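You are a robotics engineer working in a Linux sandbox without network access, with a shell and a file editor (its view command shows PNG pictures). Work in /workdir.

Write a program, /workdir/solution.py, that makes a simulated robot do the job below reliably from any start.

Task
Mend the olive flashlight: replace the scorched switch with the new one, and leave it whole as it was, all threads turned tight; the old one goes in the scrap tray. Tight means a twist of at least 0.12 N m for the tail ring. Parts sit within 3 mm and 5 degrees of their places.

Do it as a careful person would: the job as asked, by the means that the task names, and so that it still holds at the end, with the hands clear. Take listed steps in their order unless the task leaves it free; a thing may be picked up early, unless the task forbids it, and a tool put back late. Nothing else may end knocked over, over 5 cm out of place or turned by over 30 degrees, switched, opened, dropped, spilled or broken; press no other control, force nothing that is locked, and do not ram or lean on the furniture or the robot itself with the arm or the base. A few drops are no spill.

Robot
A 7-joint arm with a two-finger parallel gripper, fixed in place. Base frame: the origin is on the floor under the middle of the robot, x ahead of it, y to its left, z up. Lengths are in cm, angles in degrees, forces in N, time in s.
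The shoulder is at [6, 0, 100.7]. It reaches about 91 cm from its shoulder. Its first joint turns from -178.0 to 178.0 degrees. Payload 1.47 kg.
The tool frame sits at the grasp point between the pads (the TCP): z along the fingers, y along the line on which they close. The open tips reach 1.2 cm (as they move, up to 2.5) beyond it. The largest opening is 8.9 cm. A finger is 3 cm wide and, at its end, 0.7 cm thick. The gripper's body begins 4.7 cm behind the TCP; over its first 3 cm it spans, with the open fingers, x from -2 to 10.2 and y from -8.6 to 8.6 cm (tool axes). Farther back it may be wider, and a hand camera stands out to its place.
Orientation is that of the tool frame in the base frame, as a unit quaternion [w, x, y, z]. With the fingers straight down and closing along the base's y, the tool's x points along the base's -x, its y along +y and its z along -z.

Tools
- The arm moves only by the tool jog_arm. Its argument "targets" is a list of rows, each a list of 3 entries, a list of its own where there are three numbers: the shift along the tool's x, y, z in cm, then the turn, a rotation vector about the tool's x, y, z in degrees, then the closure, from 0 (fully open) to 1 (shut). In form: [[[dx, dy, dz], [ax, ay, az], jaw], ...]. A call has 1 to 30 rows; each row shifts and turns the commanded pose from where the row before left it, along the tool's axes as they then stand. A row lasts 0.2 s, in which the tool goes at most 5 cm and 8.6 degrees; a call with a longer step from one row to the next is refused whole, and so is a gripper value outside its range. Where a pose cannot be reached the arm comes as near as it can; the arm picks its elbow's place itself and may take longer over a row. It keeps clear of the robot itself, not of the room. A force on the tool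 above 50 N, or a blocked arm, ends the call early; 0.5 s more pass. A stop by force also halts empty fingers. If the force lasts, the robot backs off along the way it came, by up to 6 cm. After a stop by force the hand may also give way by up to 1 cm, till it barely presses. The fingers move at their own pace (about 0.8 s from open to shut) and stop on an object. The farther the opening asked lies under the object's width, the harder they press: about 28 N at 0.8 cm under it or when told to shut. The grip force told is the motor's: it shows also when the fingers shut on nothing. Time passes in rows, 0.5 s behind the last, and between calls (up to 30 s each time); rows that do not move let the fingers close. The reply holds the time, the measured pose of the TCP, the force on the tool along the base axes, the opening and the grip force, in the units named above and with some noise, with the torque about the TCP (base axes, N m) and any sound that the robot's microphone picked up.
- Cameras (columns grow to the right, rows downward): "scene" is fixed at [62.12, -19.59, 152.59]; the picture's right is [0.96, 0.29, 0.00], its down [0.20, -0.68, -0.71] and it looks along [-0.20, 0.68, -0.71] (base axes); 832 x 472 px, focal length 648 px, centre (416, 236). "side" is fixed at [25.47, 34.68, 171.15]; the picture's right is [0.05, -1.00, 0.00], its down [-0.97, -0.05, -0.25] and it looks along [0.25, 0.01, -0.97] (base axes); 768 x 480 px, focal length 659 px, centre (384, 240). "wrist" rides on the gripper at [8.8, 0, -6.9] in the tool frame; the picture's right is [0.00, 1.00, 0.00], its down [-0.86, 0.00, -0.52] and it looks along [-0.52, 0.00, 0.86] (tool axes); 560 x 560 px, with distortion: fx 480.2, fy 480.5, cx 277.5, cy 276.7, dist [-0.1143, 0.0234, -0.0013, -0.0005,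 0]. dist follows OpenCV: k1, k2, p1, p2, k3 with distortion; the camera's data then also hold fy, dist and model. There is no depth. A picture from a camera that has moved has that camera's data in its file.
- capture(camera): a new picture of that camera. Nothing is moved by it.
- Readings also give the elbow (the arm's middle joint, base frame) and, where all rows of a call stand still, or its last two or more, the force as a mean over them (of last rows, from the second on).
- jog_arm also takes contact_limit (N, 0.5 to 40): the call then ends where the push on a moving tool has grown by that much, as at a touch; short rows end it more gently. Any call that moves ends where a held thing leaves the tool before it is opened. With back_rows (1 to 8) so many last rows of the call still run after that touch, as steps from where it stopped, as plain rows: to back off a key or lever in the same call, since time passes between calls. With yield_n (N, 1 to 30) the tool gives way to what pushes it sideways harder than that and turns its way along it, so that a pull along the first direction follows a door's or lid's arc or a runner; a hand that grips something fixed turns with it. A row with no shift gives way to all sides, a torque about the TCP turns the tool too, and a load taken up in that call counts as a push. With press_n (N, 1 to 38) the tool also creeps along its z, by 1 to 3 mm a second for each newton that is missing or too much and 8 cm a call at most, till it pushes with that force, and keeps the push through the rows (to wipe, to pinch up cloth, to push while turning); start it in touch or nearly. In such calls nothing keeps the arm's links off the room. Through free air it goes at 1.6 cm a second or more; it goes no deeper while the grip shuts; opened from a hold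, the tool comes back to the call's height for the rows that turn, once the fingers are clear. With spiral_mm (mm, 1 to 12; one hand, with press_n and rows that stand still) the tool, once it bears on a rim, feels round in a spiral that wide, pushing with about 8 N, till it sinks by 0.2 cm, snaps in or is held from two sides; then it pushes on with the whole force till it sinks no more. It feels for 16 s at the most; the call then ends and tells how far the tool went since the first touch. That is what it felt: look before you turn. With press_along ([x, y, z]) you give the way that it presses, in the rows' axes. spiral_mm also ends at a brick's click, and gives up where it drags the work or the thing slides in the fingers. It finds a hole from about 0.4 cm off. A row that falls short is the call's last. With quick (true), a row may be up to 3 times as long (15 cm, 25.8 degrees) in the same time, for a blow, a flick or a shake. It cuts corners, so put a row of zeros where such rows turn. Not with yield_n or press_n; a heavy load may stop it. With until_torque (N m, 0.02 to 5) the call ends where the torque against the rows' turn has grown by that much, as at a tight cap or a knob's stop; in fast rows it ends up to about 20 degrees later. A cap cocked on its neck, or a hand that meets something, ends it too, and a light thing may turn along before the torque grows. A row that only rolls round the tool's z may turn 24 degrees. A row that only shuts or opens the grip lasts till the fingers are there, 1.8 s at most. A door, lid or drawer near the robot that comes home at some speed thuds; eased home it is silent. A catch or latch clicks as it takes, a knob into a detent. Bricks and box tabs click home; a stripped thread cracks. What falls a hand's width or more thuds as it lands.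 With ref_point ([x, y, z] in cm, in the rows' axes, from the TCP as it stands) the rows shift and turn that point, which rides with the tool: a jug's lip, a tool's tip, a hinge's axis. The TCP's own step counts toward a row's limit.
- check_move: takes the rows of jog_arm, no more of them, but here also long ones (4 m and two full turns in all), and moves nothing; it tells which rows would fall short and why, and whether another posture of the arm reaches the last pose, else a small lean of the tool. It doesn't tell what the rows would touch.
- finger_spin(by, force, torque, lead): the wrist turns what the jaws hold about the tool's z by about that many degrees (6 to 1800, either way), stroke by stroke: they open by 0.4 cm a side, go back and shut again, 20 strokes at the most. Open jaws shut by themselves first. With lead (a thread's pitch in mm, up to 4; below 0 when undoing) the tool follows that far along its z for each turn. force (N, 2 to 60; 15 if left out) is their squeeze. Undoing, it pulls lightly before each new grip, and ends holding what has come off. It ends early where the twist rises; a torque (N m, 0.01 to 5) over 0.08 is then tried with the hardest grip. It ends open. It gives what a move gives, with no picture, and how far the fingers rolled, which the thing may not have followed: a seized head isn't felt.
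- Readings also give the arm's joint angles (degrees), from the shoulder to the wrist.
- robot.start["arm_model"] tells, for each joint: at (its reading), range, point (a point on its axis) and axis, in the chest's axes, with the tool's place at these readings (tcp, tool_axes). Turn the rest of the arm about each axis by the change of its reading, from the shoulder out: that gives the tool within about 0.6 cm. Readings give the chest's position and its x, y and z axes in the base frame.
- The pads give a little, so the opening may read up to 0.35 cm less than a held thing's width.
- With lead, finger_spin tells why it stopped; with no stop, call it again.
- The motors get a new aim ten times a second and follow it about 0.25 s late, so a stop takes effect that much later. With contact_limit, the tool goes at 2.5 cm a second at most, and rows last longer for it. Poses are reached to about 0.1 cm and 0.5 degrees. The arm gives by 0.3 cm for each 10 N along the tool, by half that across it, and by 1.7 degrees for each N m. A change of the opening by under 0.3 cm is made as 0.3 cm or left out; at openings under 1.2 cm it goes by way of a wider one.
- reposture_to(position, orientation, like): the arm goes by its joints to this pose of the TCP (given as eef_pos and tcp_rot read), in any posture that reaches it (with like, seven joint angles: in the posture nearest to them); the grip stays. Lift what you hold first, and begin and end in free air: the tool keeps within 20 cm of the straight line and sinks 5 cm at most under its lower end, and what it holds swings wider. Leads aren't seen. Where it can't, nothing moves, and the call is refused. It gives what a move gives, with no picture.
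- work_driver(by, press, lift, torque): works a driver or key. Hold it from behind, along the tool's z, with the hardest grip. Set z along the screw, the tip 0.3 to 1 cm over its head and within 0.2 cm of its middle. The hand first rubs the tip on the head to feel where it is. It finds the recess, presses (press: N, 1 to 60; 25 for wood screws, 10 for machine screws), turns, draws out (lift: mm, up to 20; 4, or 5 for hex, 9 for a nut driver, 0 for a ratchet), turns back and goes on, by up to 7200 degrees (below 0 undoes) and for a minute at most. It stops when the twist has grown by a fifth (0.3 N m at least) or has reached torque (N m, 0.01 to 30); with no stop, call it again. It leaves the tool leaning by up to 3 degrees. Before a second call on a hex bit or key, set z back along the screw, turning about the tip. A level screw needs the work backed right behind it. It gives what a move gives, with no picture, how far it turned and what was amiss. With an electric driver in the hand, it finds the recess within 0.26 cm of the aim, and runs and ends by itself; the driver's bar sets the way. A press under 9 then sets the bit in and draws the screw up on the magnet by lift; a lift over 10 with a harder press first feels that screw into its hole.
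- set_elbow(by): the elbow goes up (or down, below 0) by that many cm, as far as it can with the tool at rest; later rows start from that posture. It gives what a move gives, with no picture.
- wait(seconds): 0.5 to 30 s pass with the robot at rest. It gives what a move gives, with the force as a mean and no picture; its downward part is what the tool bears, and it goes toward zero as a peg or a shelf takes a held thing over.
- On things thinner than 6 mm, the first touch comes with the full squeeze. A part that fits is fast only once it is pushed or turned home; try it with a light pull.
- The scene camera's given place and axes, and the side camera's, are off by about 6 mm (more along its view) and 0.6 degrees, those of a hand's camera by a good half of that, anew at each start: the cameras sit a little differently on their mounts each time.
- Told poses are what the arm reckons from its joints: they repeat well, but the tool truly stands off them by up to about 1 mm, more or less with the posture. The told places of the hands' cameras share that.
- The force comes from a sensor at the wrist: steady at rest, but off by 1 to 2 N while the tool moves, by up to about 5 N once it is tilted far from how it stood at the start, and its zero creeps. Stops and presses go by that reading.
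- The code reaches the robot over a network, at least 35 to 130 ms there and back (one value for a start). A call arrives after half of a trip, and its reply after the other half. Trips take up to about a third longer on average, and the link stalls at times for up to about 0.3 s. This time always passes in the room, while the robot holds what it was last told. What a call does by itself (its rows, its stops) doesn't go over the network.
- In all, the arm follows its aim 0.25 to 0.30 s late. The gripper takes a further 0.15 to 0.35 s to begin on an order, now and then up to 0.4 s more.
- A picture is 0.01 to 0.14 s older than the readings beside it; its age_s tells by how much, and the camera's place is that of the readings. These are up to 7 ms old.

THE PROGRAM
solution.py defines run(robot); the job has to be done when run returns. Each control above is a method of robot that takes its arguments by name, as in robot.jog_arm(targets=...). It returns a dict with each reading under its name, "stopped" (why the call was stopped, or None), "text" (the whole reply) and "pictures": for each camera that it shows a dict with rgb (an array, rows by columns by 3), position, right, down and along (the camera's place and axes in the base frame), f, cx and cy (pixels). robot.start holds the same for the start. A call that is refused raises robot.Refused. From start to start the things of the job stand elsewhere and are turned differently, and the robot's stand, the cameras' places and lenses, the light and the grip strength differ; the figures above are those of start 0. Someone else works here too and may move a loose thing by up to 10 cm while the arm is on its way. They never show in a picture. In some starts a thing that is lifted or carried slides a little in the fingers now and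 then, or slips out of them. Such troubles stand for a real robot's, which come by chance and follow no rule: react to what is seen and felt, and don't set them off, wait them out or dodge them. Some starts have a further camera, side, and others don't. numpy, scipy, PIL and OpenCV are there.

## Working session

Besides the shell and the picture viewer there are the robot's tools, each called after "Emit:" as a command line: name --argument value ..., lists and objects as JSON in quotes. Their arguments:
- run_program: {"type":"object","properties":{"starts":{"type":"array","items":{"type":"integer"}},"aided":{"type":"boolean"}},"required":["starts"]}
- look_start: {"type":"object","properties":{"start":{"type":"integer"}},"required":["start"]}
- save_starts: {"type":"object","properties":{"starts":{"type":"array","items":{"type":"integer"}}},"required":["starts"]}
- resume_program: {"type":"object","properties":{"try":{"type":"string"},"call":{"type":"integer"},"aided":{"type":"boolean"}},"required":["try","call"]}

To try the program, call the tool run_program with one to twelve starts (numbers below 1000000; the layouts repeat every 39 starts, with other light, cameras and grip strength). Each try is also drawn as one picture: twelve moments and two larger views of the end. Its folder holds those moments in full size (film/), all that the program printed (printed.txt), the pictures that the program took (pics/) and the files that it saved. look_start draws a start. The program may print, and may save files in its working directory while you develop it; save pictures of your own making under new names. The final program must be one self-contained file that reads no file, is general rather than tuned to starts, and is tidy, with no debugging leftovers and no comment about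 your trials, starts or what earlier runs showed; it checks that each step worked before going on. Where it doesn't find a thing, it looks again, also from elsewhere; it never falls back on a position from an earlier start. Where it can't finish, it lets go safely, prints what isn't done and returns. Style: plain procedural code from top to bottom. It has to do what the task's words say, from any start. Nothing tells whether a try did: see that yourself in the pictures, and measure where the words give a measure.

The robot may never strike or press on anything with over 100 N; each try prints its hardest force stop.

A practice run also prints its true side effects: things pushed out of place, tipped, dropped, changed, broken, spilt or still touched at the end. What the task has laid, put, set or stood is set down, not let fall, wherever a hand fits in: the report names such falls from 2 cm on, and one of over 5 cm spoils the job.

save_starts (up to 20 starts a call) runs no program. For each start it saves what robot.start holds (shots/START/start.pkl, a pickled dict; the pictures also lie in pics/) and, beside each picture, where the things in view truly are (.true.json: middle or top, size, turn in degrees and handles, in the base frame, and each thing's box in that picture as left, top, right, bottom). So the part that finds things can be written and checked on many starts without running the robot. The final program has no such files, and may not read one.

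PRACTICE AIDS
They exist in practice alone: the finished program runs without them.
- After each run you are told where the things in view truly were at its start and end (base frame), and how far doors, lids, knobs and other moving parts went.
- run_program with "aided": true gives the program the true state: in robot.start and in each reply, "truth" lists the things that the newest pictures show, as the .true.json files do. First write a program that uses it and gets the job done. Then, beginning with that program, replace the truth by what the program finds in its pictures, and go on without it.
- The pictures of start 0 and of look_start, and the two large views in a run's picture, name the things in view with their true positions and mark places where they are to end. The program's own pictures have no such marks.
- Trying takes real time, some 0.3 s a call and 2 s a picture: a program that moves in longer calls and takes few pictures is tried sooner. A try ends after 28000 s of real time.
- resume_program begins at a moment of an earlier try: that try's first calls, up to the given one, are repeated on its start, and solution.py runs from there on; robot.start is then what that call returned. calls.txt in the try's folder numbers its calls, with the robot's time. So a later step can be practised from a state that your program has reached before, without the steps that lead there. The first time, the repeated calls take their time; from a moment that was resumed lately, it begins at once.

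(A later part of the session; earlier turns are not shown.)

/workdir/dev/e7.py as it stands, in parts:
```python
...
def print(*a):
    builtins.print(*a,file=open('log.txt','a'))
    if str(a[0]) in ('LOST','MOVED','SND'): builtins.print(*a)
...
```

Emit:
run_program --starts '[46,55,58,63,65,67,69,70,74,62]' --aided true

```text
start 46: the program ran to its end; ended at 188 s after 90 calls; force stops 0; side effects: none; picture: runs/011_start46/film.png
truly, at the start (base frame, cm): new switch middle [56.8, 15.9, 77.1], turned -48.0 degrees; switch boot middle [58.3, 24.4, 90.4], turned -45.0 degrees; tail ring middle [58.3, 24.4, 89.1], turned -45.0 degrees; scrap top [67.4, 10.2, 76.5], turned -41.0 degrees; repair board middle [47.7, 36.8, 76.8], turned -14.0 degrees
truly, at the end (base frame, cm): new switch middle [56.8, 15.9, 77.1], turned -48.0 degrees; switch spacer middle [44.7, 34.3, 77.3], turned -32.0 degrees; switch boot middle [32.9, 41.5, 76.8], turned -4.0 degrees; tail ring middle [37.2, 37.1, 77.3], turned -7.0 degrees; scorched switch middle [58.4, 24.4, 88.9], turned -45.0 degrees; scrap top [67.4, 10.2, 76.5], turned -41.0 degrees; repair board middle [47.7, 36.8, 76.8], turned -14.0 degrees; olive flashlight middle [58.3, 24.4, 82.8], turned -44.0 degrees; solder spool middle [52.1, 59.7, 78.2], turned -15.0 degrees; nail brush middle [42.1, 65.4, 77.8], turned -40.0 degrees; soldering iron cord middle [66.7, 45.5, 76.7]; soldering iron middle [65.3, 61.1, 80.7], turned 45.0 degrees; soldering iron stand middle [65.1, 60.8, 78.8], turned -45.0 degrees; cotton swab middle [48.5, 70.6, 76.3], turned 49.0 degrees; cotton swab middle [47.2, 72.4, 76.3], turned 42.0 degrees; led board middle [57.3, 68.6, 76.2], turned 35.0 degrees
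truly, parts that move: solder station heat dial turns from -120 (shut) to 120 (open) degrees: -120 at the start, -120 to -120 on the way, -120 at the end; fume fan switch turns from -12 (shut) to 12 (open) degrees: -12 at the start, -12 to -12 on the way, -12 at the end; solder station power switch turns from -12 (shut) to 12 (open) degrees: -12 at the start, -12 to -12 on the way, -12 at the end; fume fan rotor turns from 0 (shut) to 360 (open) degrees: 0 at the start, 0 to 0 on the way, 0 at the end
SND 183.3 heard: thud
LOST switch spacer

start 55: the program ran to its end; ended at 47 s after 22 calls; force stops 0; side effects: ts ring is still touched; picture: runs/011_start55/film.png
truly, at the start (base frame, cm): new switch middle [46.3, 42.9, 77.1], turned 3.0 degrees; switch boot middle [61.9, 28.0, 90.4], turned -45.0 degrees; tail ring middle [61.9, 28.0, 89.1], turned -45.0 degrees; scrap top [70.4, 16.4, 76.5], turned -52.0 degrees; repair board middle [52.6, 35.8, 76.8], turned -52.0 degrees; olive flashlight middle [61.9, 28.0, 82.8], turned -45.0 degrees
truly, at the end (base frame, cm): new switch middle [46.3, 42.9, 77.1], turned 3.0 degrees; switch boot middle [61.9, 27.9, 92.0], turned -44.0 degrees; tail ring middle [61.9, 28.0, 90.8], turned -160.0 degrees; scrap top [70.4, 16.4, 76.5], turned -52.0 degrees; olive flashlight middle [61.9, 28.0, 84.4], turned -44.0 degrees; repair board middle [52.6, 35.8, 76.8], turned -52.0 degrees; scrap tray middle [70.4, 16.4, 77.3], turned -52.0 degrees; alcohol bottle cap middle [85.5, 31.1, 89.4], turned -35.0 degrees; alcohol bottle middle [85.5, 31.1, 83.0], turned -35.0 degrees; soldering iron cord middle [70.2, 49.1, 76.7]; lab beaker middle [86.3, 41.8, 80.8], turned -45.0 degrees; solder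 station heat dial middle [80.6, 50.8, 79.5], turned to -120.0 degrees (shut -120.0, open 120.0); fume fan switch middle [90.7, 30.2, 77.8], turned to -12.0 degrees (shut -12.0, open 12.0); solder station power switch middle [83.5, 49.1, 79.4], turned to -12.0 degrees (shut -12.0, open 12.0); fume fan middle [96.9, 30.4, 84.5], turned -135.0 degrees; soldering iron middle [68.8, 64.7, 80.7], turned 45.0 degrees
truly, parts that move: solder station heat dial turns from -120 (shut) to 120 (open) degrees: -120 at the start, -120 to -120 on the way, -120 at the end; fume fan switch turns from -12 (shut) to 12 (open) degrees: -12 at the start, -12 to -12 on the way, -12 at the end; solder station power switch turns from -12 (shut) to 12 (open) degrees: -12 at the start, -12 to -12 on the way, -12 at the end; fume fan rotor turns from 0 (shut) to 360 (open) degrees: 0 at the start, 0 to 0 on the way, 0 at the end

start 58: the program ran to its end; ended at 47 s after 22 calls; force stops 0; side effects: ts ring is still touched; picture: runs/011_start58/film.png
truly, at the start (base frame, cm): new switch middle [38.5, 40.9, 77.1], turned -126.0 degrees; switch boot middle [44.2, 31.5, 90.4], turned -45.0 degrees; tail ring middle [44.2, 31.5, 89.1], turned -45.0 degrees; scrap top [56.4, 19.3, 76.5], turned -30.0 degrees; repair board middle [33.2, 44.9, 76.8], turned -15.0 degrees; olive flashlight middle [44.2, 31.5, 82.8], turned -45.0 degrees
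truly, at the end (base frame, cm): new switch middle [38.5, 40.9, 77.1], turned -126.0 degrees; switch boot middle [44.1, 31.4, 92.0], turned -44.0 degrees; tail ring middle [44.1, 31.4, 90.8], turned -165.0 degrees; scrap top [56.4, 19.3, 76.5], turned -30.0 degrees; olive flashlight middle [44.2, 31.5, 84.4], turned -44.0 degrees; scrap tray middle [56.4, 19.3, 77.3], turned -30.0 degrees; repair board middle [33.2, 44.9, 76.8], turned -15.0 degrees; alcohol bottle cap middle [67.9, 34.7, 89.4], turned -35.0 degrees; alcohol bottle middle [67.9, 34.7, 83.0], turned -35.0 degrees; soldering iron cord middle [52.5, 52.6, 76.7]; lab beaker middle [68.6, 45.3, 80.8], turned -45.0 degrees; solder station heat dial middle [62.9, 54.4, 79.5], turned to -120.0 degrees (shut -120.0, open 120.0); fume fan switch middle [73.0, 33.8, 77.8], turned to -12.0 degrees (shut -12.0, open 12.0); solder station power switch middle [65.9, 52.6, 79.4], turned to -12.0 degrees (shut -12.0, open 12.0); fume fan middle [79.2, 34.0, 84.5], turned -135.0 degrees; soldering iron middle [51.2, 68.2, 80.7], turned 45.0 degrees
truly, parts that move: solder station heat dial turns from -120 (shut) to 120 (open) degrees: -120 at the start, -120 to -120 on the way, -120 at the end; fume fan switch turns from -12 (shut) to 12 (open) degrees: -12 at the start, -12 to -12 on the way, -12 at the end; solder station power switch turns from -12 (shut) to 12 (open) degrees: -12 at the start, -12 to -12 on the way, -12 at the end; fume fan rotor turns from 0 (shut) to 360 (open) degrees: 0 at the start, 0 to 0 on the way, 0 at the end

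start 63: the program ran to its end; ended at 346 s after 237 calls; force stops 0; side effects: none; picture: runs/011_start63/film.png
truly, at the start (base frame, cm): new switch middle [39.2, 48.9, 77.7], turned -5.0 degrees; switch boot middle [51.3, 38.6, 90.4], turned -45.0 degrees; tail ring middle [51.3, 38.6, 89.1], turned -45.0 degrees; scrap top [59.6, 26.1, 76.5], turned -28.0 degrees; olive flashlight middle [51.3, 38.6, 82.8], turned -45.0 degrees; repair board middle [42.3, 50.3, 76.8], turned -25.0 degrees; scrap tray middle [59.6, 26.1, 77.3], turned -28.0 degrees
truly, at the end (base frame, cm): new switch middle [51.2, 38.6, 88.9], turned -23.0 degrees; switch boot middle [51.2, 38.6, 90.4], turned -44.0 degrees; tail ring middle [51.2, 38.5, 89.6], turned -38.0 degrees; scorched switch middle [59.7, 26.1, 77.5], turned -16.0 degrees; scrap top [59.6, 26.1, 76.5], turned -28.0 degrees; olive flashlight middle [51.2, 38.5, 82.8], turned -45.0 degrees; scrap tray middle [59.6, 26.1, 77.3], turned -28.0 degrees; repair board middle [42.3, 50.3, 76.8], turned -25.0 degrees; alcohol bottle cap middle [74.9, 41.7, 89.4], turned -35.0 degrees; alcohol bottle middle [74.9, 41.7, 83.0], turned -35.0 degrees; soldering iron cord middle [59.6, 59.7, 76.7]; lab beaker middle [75.6, 52.4, 80.8], turned -45.0 degrees; solder station heat dial middle [70.0, 61.4, 79.5], turned to -120.0 degrees (shut -120.0, open 120.0); solder station power switch middle [72.9, 59.7, 79.4], turned to -12.0 degrees (shut -12.0, open 12.0); fume fan middle [86.3, 41.0, 84.5], turned -135.0 degrees; soldering iron middle [58.2, 75.3, 80.7], turned 45.0 degrees
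truly, parts that move: solder station heat dial turns from -120 (shut) to 120 (open) degrees: -120 at the start, -120 to -120 on the way, -120 at the end; solder station power switch turns from -12 (shut) to 12 (open) degrees: -12 at the start, -12 to -12 on the way, -12 at the end; fume fan rotor turns from 0 (shut) to 360 (open) degrees: 0 at the start, 0 to 0 on the way, 0 at the end; fine tweezers arm turns from 0 (shut) to 2 (open) degrees: -0 at the start, -0 to -0 on the way, -0 at the end
MOVED new switch [39.2 48.9 77.7] [40.8 47.8 77.7] 35 235.1
MOVED new switch [40.8 47.8 77.7] [43.3 46.2 77.7] 0 238.8

start 65: the program ran to its end; ended at 359 s after 241 calls; force stops 0; side effects: none; picture: runs/011_start65/film.png
truly, at the start (base frame, cm): new switch middle [54.2, 45.2, 77.1], turned 47.0 degrees; switch boot middle [47.7, 35.0, 90.4], turned -45.0 degrees; tail ring middle [47.7, 35.0, 89.1], turned -45.0 degrees; scrap top [61.6, 27.1, 76.5], turned -28.0 degrees; olive flashlight middle [47.7, 35.0, 82.8], turned -45.0 degrees; scrap tray middle [61.6, 27.1, 77.3], turned -28.0 degrees
truly, at the end (base frame, cm): new switch middle [47.7, 35.0, 88.9], turned 85.0 degrees; switch boot middle [47.7, 35.0, 90.4], turned -44.0 degrees; tail ring middle [47.7, 35.0, 89.6], turned -44.0 degrees; scorched switch middle [61.7, 27.1, 77.5], turned -19.0 degrees; scrap top [61.6, 27.1, 76.5], turned -28.0 degrees; olive flashlight middle [47.7, 35.0, 82.8], turned -44.0 degrees; repair board middle [36.1, 44.5, 76.8], turned -59.0 degrees; scrap tray middle [61.6, 27.1, 77.3], turned -28.0 degrees; alcohol bottle cap middle [71.4, 38.2, 89.4], turned -35.0 degrees; alcohol bottle middle [71.4, 38.2, 83.0], turned -35.0 degrees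; soldering iron cord middle [56.1, 56.2, 76.7]; lab beaker middle [72.1, 48.8, 80.8], turned -45.0 degrees; solder station heat dial middle [66.5, 57.9, 79.5], turned to -120.0 degrees (shut -120.0, open 120.0); solder station power switch middle [69.4, 56.2, 79.4], turned to -12.0 degrees (shut -12.0, open 12.0); fume fan middle [82.7, 37.5, 84.5], turned -135.0 degrees; soldering iron middle [54.7, 71.7, 80.7], turned 45.0 degrees
truly, parts that move: solder station heat dial turns from -120 (shut) to 120 (open) degrees: -120 at the start, -120 to -120 on the way, -120 at the end; solder station power switch turns from -12 (shut) to 12 (open) degrees: -12 at the start, -12 to -12 on the way, -12 at the end; fume fan rotor turns from 0 (shut) to 360 (open) degrees: 0 at the start, 0 to 0 on the way, 0 at the end; fine tweezers arm turns from 0 (shut) to 2 (open) degrees: -0 at the start, -0 to -0 on the way, -0 at the end
MOVED switch spacer [17.9 56.2 76.7] [23.1 62.2 76.7] 0 274.9

start 67: the program ran to its end; ended at 334 s after 196 calls; force stops 0; side effects: none; picture: runs/011_start67/film.png
truly, at the start (base frame, cm): new switch middle [33.6, 45.0, 77.1], turned -25.0 degrees; switch boot middle [54.8, 35.0, 90.4], turned -45.0 degrees; tail ring middle [54.8, 35.0, 89.1], turned -45.0 degrees; scrap top [63.2, 21.9, 76.5], turned -44.0 degrees; scrap tray middle [63.2, 21.9, 77.3], turned -44.0 degrees; olive flashlight middle [54.8, 35.0, 82.8], turned -45.0 degrees
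truly, at the end (base frame, cm): new switch middle [54.7, 35.0, 88.9], turned -53.0 degrees; switch spacer middle [47.1, 45.7, 77.3], turned -34.0 degrees; switch boot middle [41.0, 46.6, 77.5], turned 40.0 degrees; tail ring middle [33.4, 50.6, 77.3], turned 11.0 degrees; scorched switch middle [63.3, 21.9, 77.5], turned -15.0 degrees; scrap top [63.2, 21.9, 76.5], turned -44.0 degrees; olive flashlight middle [54.8, 35.0, 82.8], turned -44.0 degrees; repair board middle [47.6, 45.7, 76.8], turned -50.0 degrees; soldering iron cord middle [63.1, 56.2, 76.7]; scrap tray middle [63.2, 21.9, 77.3], turned -44.0 degrees; solder spool middle [48.5, 70.3, 78.2], turned -15.0 degrees; solder station heat dial middle [73.5, 57.9, 79.5], turned to -120.0 degrees (shut -120.0, open 120.0); alcohol bottle cap middle [78.5, 38.2, 89.4], turned -35.0 degrees; soldering iron middle [61.8, 71.7, 80.7], turned 45.0 degrees; alcohol bottle middle [78.5, 38.2, 83.0], turned -35.0 degrees; solder station power switch middle [76.5, 56.2, 79.4], turned to -12.0 degrees (shut -12.0, open 12.0)
truly, parts that move: solder station heat dial turns from -120 (shut) to 120 (open) degrees: -120 at the start, -120 to -120 on the way, -120 at the end; solder station power switch turns from -12 (shut) to 12 (open) degrees: -12 at the start, -12 to -12 on the way, -12 at the end; fume fan rotor turns from 0 (shut) to 360 (open) degrees: 0 at the start, 0 to 0 on the way, 0 at the end; top drawer unit drawer slides from 0 (shut) to 455 (open) mm: 0 at the start, 0 to 0 on the way, 0 at the end
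SND 158.0 heard: thud
SND 213.8 heard: thud
LOST switch spacer

start 69: the program ran to its end; ended at 272 s after 176 calls; force stops 0; side effects: none; picture: runs/011_start69/film.png
truly, at the start (base frame, cm): new switch middle [39.2, 48.1, 77.7], turned 152.0 degrees; switch boot middle [44.2, 38.6, 90.4], turned -45.0 degrees; tail ring middle [44.2, 38.6, 89.1], turned -45.0 degrees; scrap top [54.8, 26.3, 76.5], turned -58.0 degrees; olive flashlight middle [44.2, 38.6, 82.8], turned -45.0 degrees; scrap tray middle [54.8, 26.3, 77.3], turned -58.0 degrees; alcohol bottle middle [67.9, 41.7, 83.0], turned -35.0 degrees; fume fan rotor middle [78.9, 41.3, 86.2], turned to 0.0 degrees (shut 0.0, open 360.0); repair board middle [33.6, 48.0, 76.8], turned -51.0 degrees
truly, at the end (base frame, cm): new switch middle [44.2, 38.6, 88.9], turned 134.0 degrees; switch spacer middle [14.5, 59.7, 77.2], turned 64.0 degrees; switch boot middle [18.7, 55.6, 76.8], turned -24.0 degrees; tail ring middle [22.9, 51.4, 77.3], turned -26.0 degrees; scorched switch middle [54.9, 26.2, 77.5], turned -12.0 degrees; scrap top [54.8, 26.3, 76.5], turned -58.0 degrees; nail brush middle [27.9, 79.6, 77.8], turned -40.0 degrees; repair board middle [33.6, 48.0, 76.8], turned -51.0 degrees; solder spool middle [37.9, 73.9, 78.2], turned -15.0 degrees; cotton swab middle [24.0, 88.4, 76.4], turned 35.0 degrees; cotton swab middle [34.3, 84.7, 76.3], turned 49.0 degrees; cotton swab middle [33.1, 86.6, 76.3], turned 42.0 degrees; olive flashlight middle [44.2, 38.6, 82.8], turned -44.0 degrees; soldering iron middle [51.2, 75.3, 80.7], turned 45.0 degrees; led board middle [27.2, 93.0, 76.4], turned -45.0 degrees
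truly, parts that move: fume fan rotor turns from 0 (shut) to 360 (open) degrees: 0 at the start, 0 to 0 on the way, 0 at the end; solder station heat dial turns from -120 (shut) to 120 (open) degrees: -120 at the start, -120 to -120 on the way, -120 at the end; fume fan switch turns from -12 (shut) to 12 (open) degrees: -12 at the start, -12 to -12 on the way, -12 at the end; solder station power switch turns from -12 (shut) to 12 (open) degrees: -12 at the start, -12 to -12 on the way, -12 at the end; fine tweezers arm turns from 0 (shut) to 2 (open) degrees: -0 at the start, -0 to -0 on the way, -0 at the end; top drawer unit drawer slides from 0 (shut) to 455 (open) mm: 0 at the start, 0 to 0 on the way, 0 at the end
LOST switch spacer

start 70: the program ran to its end; ended at 210 s after 93 calls; force stops 0; side effects: none; picture: runs/011_start70/film.png
truly, at the start (base frame, cm): new switch middle [58.0, 41.3, 77.1], turned -83.0 degrees; switch boot middle [58.3, 31.5, 90.4], turned -45.0 degrees; tail ring middle [58.3, 31.5, 89.1], turned -45.0 degrees; scrap top [70.2, 22.2, 76.5], turned -12.0 degrees; olive flashlight middle [58.3, 31.5, 82.8], turned -45.0 degrees
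truly, at the end (base frame, cm): 
truly, parts that move: solder station heat dial turns from -120 (shut) to 120 (open) degrees: -120 at the start, -120 to -120 on the way, -120 at the end; solder station power switch turns from -12 (shut) to 12 (open) degrees: -12 at the start, -12 to -12 on the way, -12 at the end; fume fan rotor turns from 0 (shut) to 360 (open) degrees: 0 at the start, 0 to 0 on the way, 0 at the end
LOST switch spacer
SND 209.5 heard: thud

start 74: the program ran to its end; ended at 326 s after 233 calls; force stops 0; side effects: none; picture: runs/011_start74/film.png
truly, at the start (base frame, cm): new switch middle [47.1, 44.3, 77.1], turned 148.0 degrees; switch boot middle [40.7, 35.0, 90.4], turned -45.0 degrees; tail ring middle [40.7, 35.0, 89.1], turned -45.0 degrees; scrap top [50.8, 22.1, 76.5], turned -72.0 degrees; olive flashlight middle [40.7, 35.0, 82.8], turned -45.0 degrees; alcohol bottle cap middle [64.3, 38.2, 89.4], turned -35.0 degrees; scrap tray middle [50.8, 22.1, 77.3], turned -72.0 degrees; repair board middle [32.8, 47.5, 76.8], turned -29.0 degrees; alcohol bottle middle [64.3, 38.2, 83.0], turned -35.0 degrees
truly, at the end (base frame, cm): new switch middle [40.7, 35.0, 88.9], turned -167.0 degrees; switch boot middle [40.7, 35.0, 90.4], turned -44.0 degrees; tail ring middle [40.7, 35.0, 89.6], turned -46.0 degrees; scorched switch middle [50.8, 22.2, 77.5], turned -24.0 degrees; scrap top [50.8, 22.1, 76.5], turned -72.0 degrees; olive flashlight middle [40.7, 35.0, 82.8], turned -44.0 degrees; repair board middle [32.8, 47.5, 76.8], turned -29.0 degrees; alcohol bottle cap middle [64.3, 38.2, 89.4], turned -35.0 degrees; scrap tray middle [50.8, 22.1, 77.3], turned -72.0 degrees; alcohol bottle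 middle [64.3, 38.2, 83.0], turned -35.0 degrees; soldering iron cord middle [49.0, 56.1, 76.7]; lab beaker middle [65.1, 48.8, 80.8], turned -45.0 degrees; solder station heat dial middle [59.4, 57.9, 79.5], turned to -120.0 degrees (shut -120.0, open 120.0); fume fan rotor middle [75.4, 37.8, 86.2], turned to 0.0 degrees (shut 0.0, open 360.0); fume fan middle [75.7, 37.5, 84.5], turned -135.0 degrees; soldering iron middle [47.7, 71.7, 80.7], turned 45.0 degrees
truly, parts that move: solder station heat dial turns from -120 (shut) to 120 (open) degrees: -120 at the start, -120 to -120 on the way, -120 at the end; solder station power switch turns from -12 (shut) to 12 (open) degrees: -12 at the start, -12 to -12 on the way, -12 at the end; fume fan rotor turns from 0 (shut) to 360 (open) degrees: 0 at the start, 0 to 0 on the way, 0 at the end; fine tweezers arm turns from 0 (shut) to 2 (open) degrees: -0 at the start, -0 to -0 on the way, -0 at the end

start 62: the program ran to its end; ended at 348 s after 234 calls; force stops 0; side effects: none; picture: runs/011_start62/film.png
truly, at the start (base frame, cm): new switch middle [63.7, 27.6, 77.1], turned -66.0 degrees; switch boot middle [54.8, 20.9, 90.4], turned -45.0 degrees; tail ring middle [54.8, 20.9, 89.1], turned -45.0 degrees; scrap top [68.2, 16.8, 76.5], turned -30.0 degrees; olive flashlight middle [54.8, 20.9, 82.8], turned -45.0 degrees; repair board middle [48.5, 33.8, 76.8], turned -38.0 degrees
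truly, at the end (base frame, cm): new switch middle [54.8, 20.8, 88.9], turned -22.0 degrees; switch boot middle [54.8, 20.8, 90.4], turned -43.0 degrees; tail ring middle [54.8, 20.9, 89.6], turned -45.0 degrees; scorched switch middle [68.2, 16.9, 77.5], turned -2.0 degrees; scrap top [68.2, 16.8, 76.5], turned -30.0 degrees; olive flashlight middle [54.8, 20.9, 82.8], turned -45.0 degrees; scrap tray middle [68.2, 16.8, 77.3], turned -30.0 degrees; repair board middle [48.5, 33.8, 76.8], turned -38.0 degrees; alcohol bottle cap middle [78.5, 24.1, 89.4], turned -35.0 degrees; alcohol bottle middle [78.5, 24.1, 83.0], turned -35.0 degrees; soldering iron cord middle [63.1, 42.0, 76.7]; lab beaker middle [79.2, 34.7, 80.8], turned -45.0 degrees; solder station heat dial middle [73.5, 43.8, 79.5], turned to -120.0 degrees (shut -120.0, open 120.0); fume fan switch middle [83.6, 23.2, 77.8], turned to -12.0 degrees (shut -12.0, open 12.0); solder station power switch middle [76.5, 42.0, 79.4], turned to -12.0 degrees (shut -12.0, open 12.0); fume fan middle [89.8, 23.4, 84.5], turned -135.0 degrees
truly, parts that move: solder station heat dial turns from -120 (shut) to 120 (open) degrees: -120 at the start, -120 to -120 on the way, -120 at the end; fume fan switch turns from -12 (shut) to 12 (open) degrees: -12 at the start, -12 to -12 on the way, -12 at the end; solder station power switch turns from -12 (shut) to 12 (open) degrees: -12 at the start, -12 to -12 on the way, -12 at the end; fume fan rotor turns from 0 (shut) to 360 (open) degrees: 0 at the start, 0 to 0 on the way, 0 at the end; fine tweezers arm turns from 0 (shut) to 2 (open) degrees: -0 at the start, -0 to -0 on the way, -0 at the end
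```

```bash
cd /workdir; for s in 55 58; do echo == $s; cat runs/011_start$s/log.txt | cut -c1-150; done; for s in 46 69 70; do echo == $s; tail -9 runs/011_start$s/log.txt | cut -c1-170; done; echo == 67; grep -B3 -A4 SND runs/011_start67/log.txt | cut -c1-150;  tail -5 runs/011_start67/log.txt | cut -c1-170
cat > dev/slides.py <<'E'
import sys,re,numpy as np,glob
for d in glob.glob('runs/011_*'):
  prev=None
  for l in open(d+'/log.txt'):
    m=re.match(r'\s+(\w+) (.*) off \[(.*)\] tilt (\d+) op ([\d.]+) z ([\d.]+)',l)
    if m:
        o=np.array(list(map(float,m[3].split()))); t=int(m[4])
        if prev and prev[0]==m[2] and m[1]!='grip' and (np.abs(o-prev[1]).max()>0.19 or abs(t-prev[2])>3): print(d[-2:],'SLIDE',prev[1:],l.strip())
        prev=(m[2],o,t)
E
python3 dev/slides.py
```

```text
== 55
spin 45.4 -250.0 2 it has come off its thread and is still held [61.92, 27.96, 91.11] 3.6
Fz [-0.1, -0.2, -2.7]
== 58
spin 45.1 -240.0 2 it has come off its thread and is still held [44.17, 31.49, 91.15] 3.59
Fz [-0.3, 0.2, -2.8]
== 46
  placed switch boot [32.9, 41.5, 76.8] 0
   grip switch spacer off [ 0.04 -0.02  2.21] tilt 0 op 2.29 z 91.51 t 179.1
   lift switch spacer off [0.02 0.01 2.3 ] tilt 1 op 2.29 z 94.6 t 180.5
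   high switch spacer off [0.03 0.03 2.2 ] tilt 1 op 2.29 z 95.9 t 181.4
STOP go 183.3 [39.75, 37.64, 96.06] stopped in row 6: the held thing left the tool; the commanded pose is now the measured one
SND 183.3 heard: thud
   over switch spacer off [-5.98  0.5  18.75] tilt 0 op 1.81 z 96.06 t 183.3
LOST switch spacer
{'name': 'switch spacer', 'centre': [44.7, 34.3, 77.3], 'size': [2.3, 2.3, 1.2], 'yaw': -32.0, 'tilt': 0, 'foot_top_z': [76.7, 77.9]}
== 69
   aim new switch off [0.03 0.05 2.51] tilt 4 op 1.4 z 93.01 t 245.6
   touch new switch off [-0.05  0.03  2.57] tilt 4 op 1.4 z 91.67 t 249.5
  placed new switch [44.2, 38.6, 88.9] 0
   grip switch spacer off [-0.03 -0.05  2.28] tilt 0 op 2.28 z 78.98 t 264.6
STOP go 266.2 [14.41, 59.8, 81.91] stopped in row 3: the held thing left the tool; the commanded pose is now the measured one
   lift switch spacer off [-0.12 -0.05  4.71] tilt 90 op 1.6 z 81.91 t 266.2
   high switch spacer off [-0.15 -0.02 18.87] tilt 90 op 1.8 z 96.07 t 267.9
LOST switch spacer
{'name': 'switch spacer', 'centre': [14.5, 59.7, 77.2], 'size': [2.3, 2.3, 1.2], 'yaw': 64.0, 'tilt': 90, 'foot_top_z': [75.8, 78.7]}
== 70
   aim switch boot off [-0.03  0.01  2.46] tilt 1 op 1.28 z 92.96 t 166.1
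   touch switch boot off [-0.08 -0.05  2.39] tilt 2 op 1.28 z 86.89 t 186.8
  placed switch boot [36.8, 48.8, 76.8] 175
   grip switch spacer NOT SEEN op 2.25 t 202.4
   lift switch spacer NOT SEEN op 2.25 t 203.8
   high switch spacer NOT SEEN op 2.25 t 204.8
LOST switch spacer
SND 209.5 heard: thud
{'name': 'switch spacer', 'centre': [58.3, 31.5, 89.3], 'size': [2.3, 2.3, 1.2], 'yaw': -44.0, 'tilt': 0, 'foot_top_z': [88.7, 89.9]}
== 67
   low tail ring off [-0.06 -0.    1.55] tilt 1 op 3.61 z 95.45 t 135.2
   aim tail ring off [-0.12  0.03  1.56] tilt 1 op 3.61 z 94.36 t 137.7
   touch tail ring off [-0.03 -0.04  1.6 ] tilt 2 op 3.61 z 89.6 t 156.5
SND 158.0 heard: thud
  placed tail ring [33.4, 50.6, 77.3] 0
   grip switch boot off [0.09 0.01 2.46] tilt 0 op 1.31 z 92.86 t 171.4
   lift switch boot off [0.02 0.06 2.41] tilt 1 op 1.31 z 95.91 t 172.9
   high switch boot off [-0.   -0.03  2.48] tilt 1 op 1.31 z 95.98 t 173.8
--
   low switch boot off [-0.01  0.02  2.43] tilt 1 op 1.31 z 95.83 t 176.4
   aim switch boot off [0.01 0.01 2.44] tilt 1 op 1.31 z 95.24 t 178.8
   touch switch boot off [0.   0.05 2.45] tilt 8 op 1.31 z 91.22 t 212.5
SND 213.8 heard: thud
  placed switch boot [41.0, 46.6, 77.5] 90
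   grip switch spacer off [-0.07  0.03  2.19] tilt 0 op 2.28 z 91.49 t 226.6
   lift switch spacer off [-0.04 -0.01  2.21] tilt 0 op 2.28 z 94.61 t 228.1
   high switch spacer off [-0.04  0.    2.17] tilt 0 op 2.23 z 95.97 t 229.0
   grip switch spacer off [2.78 1.1  9.53] tilt 0 op 1.77 z 86.82 t 328.3
   lift switch spacer off [2.67 1.14 9.32] tilt 0 op 1.77 z 86.61 t 329.2
   high switch spacer off [2.56 1.07 9.55] tilt 0 op 1.77 z 86.84 t 330.1
LOST switch spacer
{'name': 'switch spacer', 'centre': [47.1, 45.7, 77.3], 'size': [2.3, 2.3, 1.2], 'yaw': -34.0, 'tilt': 0, 'foot_top_z': [76.7, 77.9]}
69 SLIDE (array([-0.03, -0.05,  2.28]), 0) lift switch spacer off [-0.12 -0.05  4.71] tilt 90 op 1.6 z 81.91 t 266.2
69 SLIDE (array([-0.12, -0.05,  4.71]), 90) high switch spacer off [-0.15 -0.02 18.87] tilt 90 op 1.8 z 96.07 t 267.9
63 SLIDE (array([0.  , 0.05, 1.43]), 1) over tail ring off [-0.15 -0.02  2.02] tilt 1 op 3.56 z 96.02 t 335.8
67 SLIDE (array([0.01, 0.01, 2.44]), 1) touch switch boot off [0.   0.05 2.45] tilt 8 op 1.31 z 91.22 t 212.5
67 SLIDE (array([-0.11,  0.05,  2.16]), 1) touch switch spacer off [-0.06  0.01  2.18] tilt 5 op 2.23 z 88.97 t 262.6
67 SLIDE (array([2.78, 1.1 , 9.53]), 0) lift switch spacer off [2.67 1.14 9.32] tilt 0 op 1.77 z 86.61 t 329.2
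67 SLIDE (array([2.67, 1.14, 9.32]), 0) high switch spacer off [2.56 1.07 9.55] tilt 0 op 1.77 z 86.84 t 330.1
65 SLIDE (array([ 0.05, -0.08,  2.66]), 1) high new switch off [0.11 0.03 2.45] tilt 0 op 1.4 z 95.95 t 253.6
65 SLIDE (array([-0.  , -0.06,  2.59]), 1) aim switch boot off [-0.01  0.04  2.37] tilt 1 op 1.28 z 94.37 t 324.1
46 SLIDE (array([0.03, 0.03, 2.2 ]), 1) over switch spacer off [-5.98  0.5  18.75] tilt 0 op 1.81 z 96.06 t 183.3
74 SLIDE (array([-0.  ,  0.08,  2.17]), 0) over switch spacer off [-0.2   0.01  2.2 ] tilt 0 op 2.31 z 96.0 t 264.4
```

```bash
cd /workdir; python3 - <<'E'
import pickle,numpy as np
for s in (67,70,65):
    L=pickle.load(open(f'/workdir/runs/011_start{s}/log.pkl','rb'))
    for e in L[:13]:
        R=e['pose'][1]; print(s,e['tag'],e['pose'][0],round(np.degrees(np.arctan2(R[1,0],R[0,0]))),e['joints'])
E
python3 -c "
import pickle
for s in (0,2,27):
    d=pickle.load(open(f'/workdir/shots/{s}/start.pkl','rb')); print(d['arm_model']['range'])"
```

```text
67 top [ 54.78  34.89 100.03] 166 [174.6, -39.7, -117.0, 76.2, -34.8, 84.3, -110.5]
67 cal [54.8  35.13 94.97] 156 [172.4, -42.8, -116.2, 82.6, -38.7, 78.1, -98.1]
67 cal [54.84 34.89 94.93] 36 [173.3, -41.9, -118.1, 82.3, -37.0, 78.1, 21.3]
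67 cal [54.79 35.07 94.95] -84 [173.8, -40.8, -119.5, 82.9, -35.6, 76.8, 140.5]
67 survey [ 54.8   34.94 101.76] -69 [175.4, -58.4, -89.1, 68.7, -66.6, 106.2, 135.0]
67 survey [ 54.79  34.96 107.97] 36 [161.1, -63.3, -71.2, 83.1, -73.3, 97.8, 35.2]
67 survey [ 54.75  34.98 107.99] 126 [174.7, -69.3, -67.0, 57.1, -68.4, 113.3, -61.0]
67 lift:tail ring [54.89 34.9  95.74] -135 [167.7, -63.6, -89.5, 78.4, -64.0, 96.0, -157.9]
67 over:tail ring [40.44 44.55 95.88] -174 [175.4, -56.4, -90.8, 90.5, -56.0, 89.1, -100.3]
67 low:tail ring [40.14 44.69 95.45] -175 [175.2, -58.3, -89.3, 91.5, -58.2, 89.5, -98.0]
67 aim:tail ring [39.58 45.06 94.36] -178 [175.5, -58.5, -90.3, 92.8, -58.5, 87.9, -94.1]
67 touch:tail ring [37.55 46.29 89.6 ] 170 [175.5, -65.6, -89.6, 99.0, -66.8, 84.9, -76.3]
67 post:tail ring [37.47 46.38 89.49] 170 [175.7, -65.7, -89.7, 99.0, -66.8, 84.8, -76.2]
70 top [58.32 31.36 99.99] 161 [173.1, -41.1, -119.2, 72.6, -35.2, 85.3, -111.2]
70 cal [58.25 31.58 95.05] 151 [171.9, -42.7, -120.7, 78.9, -36.3, 78.7, -99.7]
70 cal [58.37 31.59 95.04] 31 [171.1, -43.3, -119.3, 79.2, -37.7, 78.7, 20.8]
70 cal [58.21 31.45 94.99] -89 [171.4, -42.3, -120.6, 79.7, -36.4, 78.3, 140.0]
70 survey [ 58.22  31.43 102.81] -71 [175.2, -57.2, -91.9, 63.0, -67.2, 107.9, 130.0]
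70 survey [ 58.36  31.47 108.03] 31 [158.2, -62.6, -72.9, 80.4, -73.3, 97.1, 34.3]
70 survey [ 58.24  31.54 108.07] 121 [173.6, -67.4, -70.2, 51.1, -67.7, 113.4, -63.7]
70 lift:tail ring [58.36 31.43 95.86] -139 [164.1, -63.9, -89.8, 77.0, -64.9, 95.1, -159.0]
70 over:tail ring [37.2  44.2  95.94] 155 [173.0, -51.3, -91.0, 97.0, -51.8, 85.0, -67.0]
70 low:tail ring [37.03 44.39 81.38] 155 [175.3, -60.1, -103.6, 106.1, -63.2, 70.2, -62.1]
70 aim:tail ring [37.08 44.19 80.33] 155 [175.5, -60.5, -104.7, 106.7, -64.4, 69.3, -61.4]
70 touch:tail ring [37.05 44.2  79.02] 155 [175.4, -64.3, -103.8, 106.4, -68.0, 70.9, -60.1]
70 post:tail ring [37.1  44.16 82.37] 155 [174.0, -62.3, -100.4, 105.6, -64.7, 73.7, -61.6]
65 top [ 47.76  34.84 100.01] 170 [81.0, 18.6, -48.3, 94.6, 14.5, 73.3, -139.9]
65 cal [47.66 35.11 94.97] 160 [80.9, 21.1, -47.4, 100.1, 16.9, 66.3, -131.5]
65 cal [47.67 35.04 95.01] 40 [96.6, 32.9, -70.3, 99.3, 32.6, 71.5, -21.6]
65 cal [47.72 34.95 94.99] -80 [101.6, 51.4, -87.6, 97.6, 51.9, 83.1, 87.0]
65 survey [ 47.66  35.1  107.94] -50 [101.8, 46.8, -91.6, 79.4, 33.3, 92.9, 67.0]
65 survey [ 47.72  34.96 108.06] 40 [121.9, 18.1, -92.5, 101.2, 22.4, 65.7, -15.5]
65 survey [ 47.76  34.99 107.88] 130 [77.1, 22.5, -57.2, 80.4, 33.1, 91.9, -108.8]
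65 lift:tail ring [47.77 35.08 95.83] -160 [20.3, 15.2, 22.0, 100.6, -6.1, 64.7, -156.0]
65 over:tail ring [26.47 47.68 96.07] 155 [39.5, 10.8, 29.4, 106.3, -5.9, 64.2, -84.2]
65 low:tail ring [26.37 47.66 81.37] 155 [41.9, 23.6, 26.4, 115.9, -14.7, 44.0, -77.7]
65 aim:tail ring [26.58 47.7  80.33] 155 [42.2, 24.8, 25.8, 116.1, -15.8, 42.5, -77.3]
65 touch:tail ring [26.62 47.73 79.17] 155 [42.6, 26.4, 25.2, 116.1, -16.8, 41.2, -76.6]
65 post:tail ring [26.67 47.6  82.41] 155 [40.7, 22.6, 27.3, 115.5, -13.9, 45.3, -79.3]
[[-175.0, 175.0], [-116.0, 118.0], [-175.0, 175.0], [-3.0, 181.0], [-175.0, 175.0], [-95.0, 178.0], [-175.0, 175.0]]
[[-175.0, 175.0], [-116.0, 118.0], [-175.0, 175.0], [-3.0, 181.0], [-175.0, 175.0], [-95.0, 178.0], [-175.0, 175.0]]
[[-175.0, 175.0], [-116.0, 118.0], [-175.0, 175.0], [-3.0, 181.0], [-175.0, 175.0], [-95.0, 178.0], [-175.0, 175.0]]
```

```bash
cd /workdir; cat > dev/data.py <<'E'
import pickle,cv2,numpy as np,glob
def load(run):
    L=pickle.load(open(f'/workdir/runs/{run}/log.pkl','rb'))
    for e in L:
        e['T']={t['name']:t for t in (e.get('truth') or [])}
    return L
def pic(e):
    p=dict(e['pic']); p['rgb']=cv2.imdecode(p['rgb'],1); return p
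RUNS=sorted(r.split('/')[-2] for r in glob.glob('/workdir/runs/01[01]_*/log.pkl'))
def sheet(ims,cols,name='/workdir/dev/s.jpg'):
    ims=list(ims)
    while len(ims)%cols: ims.append(np.zeros_like(ims[0]))
    cv2.imwrite(name,np.vstack([np.hstack(ims[i:i+cols]) for i in range(0,len(ims),cols)])[:,:,::-1],[1,90])
E
python3 - <<'E'
import sys; sys.path.insert(0,'/workdir/dev')
from data import *
L=load('010_start15'); ims=[]
def crop(e,x,y,s):
    im=pic(e)['rgb'][y-s:y+s,x-s:x+s]; return cv2.resize(im,(380,380),interpolation=cv2.INTER_CUBIC)
by=lambda t,k=0:[e for e in L if e['tag']==t][k]
ims=[crop(by('cal'),280,330,90),crop(by('pre:new switch'),280,275,65),crop(by('lift:new switch'),280,350,65),crop(by('low:new switch'),280,320,90),crop(by('post:new switch'),280,275,70),
crop(by('post:switch spacer',1),280,275,70),crop(by('post:switch boot',1),280,275,70),crop(by('low:tail ring',1),280,360,120),crop(by('pre:tail ring'),280,300,90),crop(by('cal'),280,170,110)]
sheet(ims,5)
E
```

```text
(no output)
```

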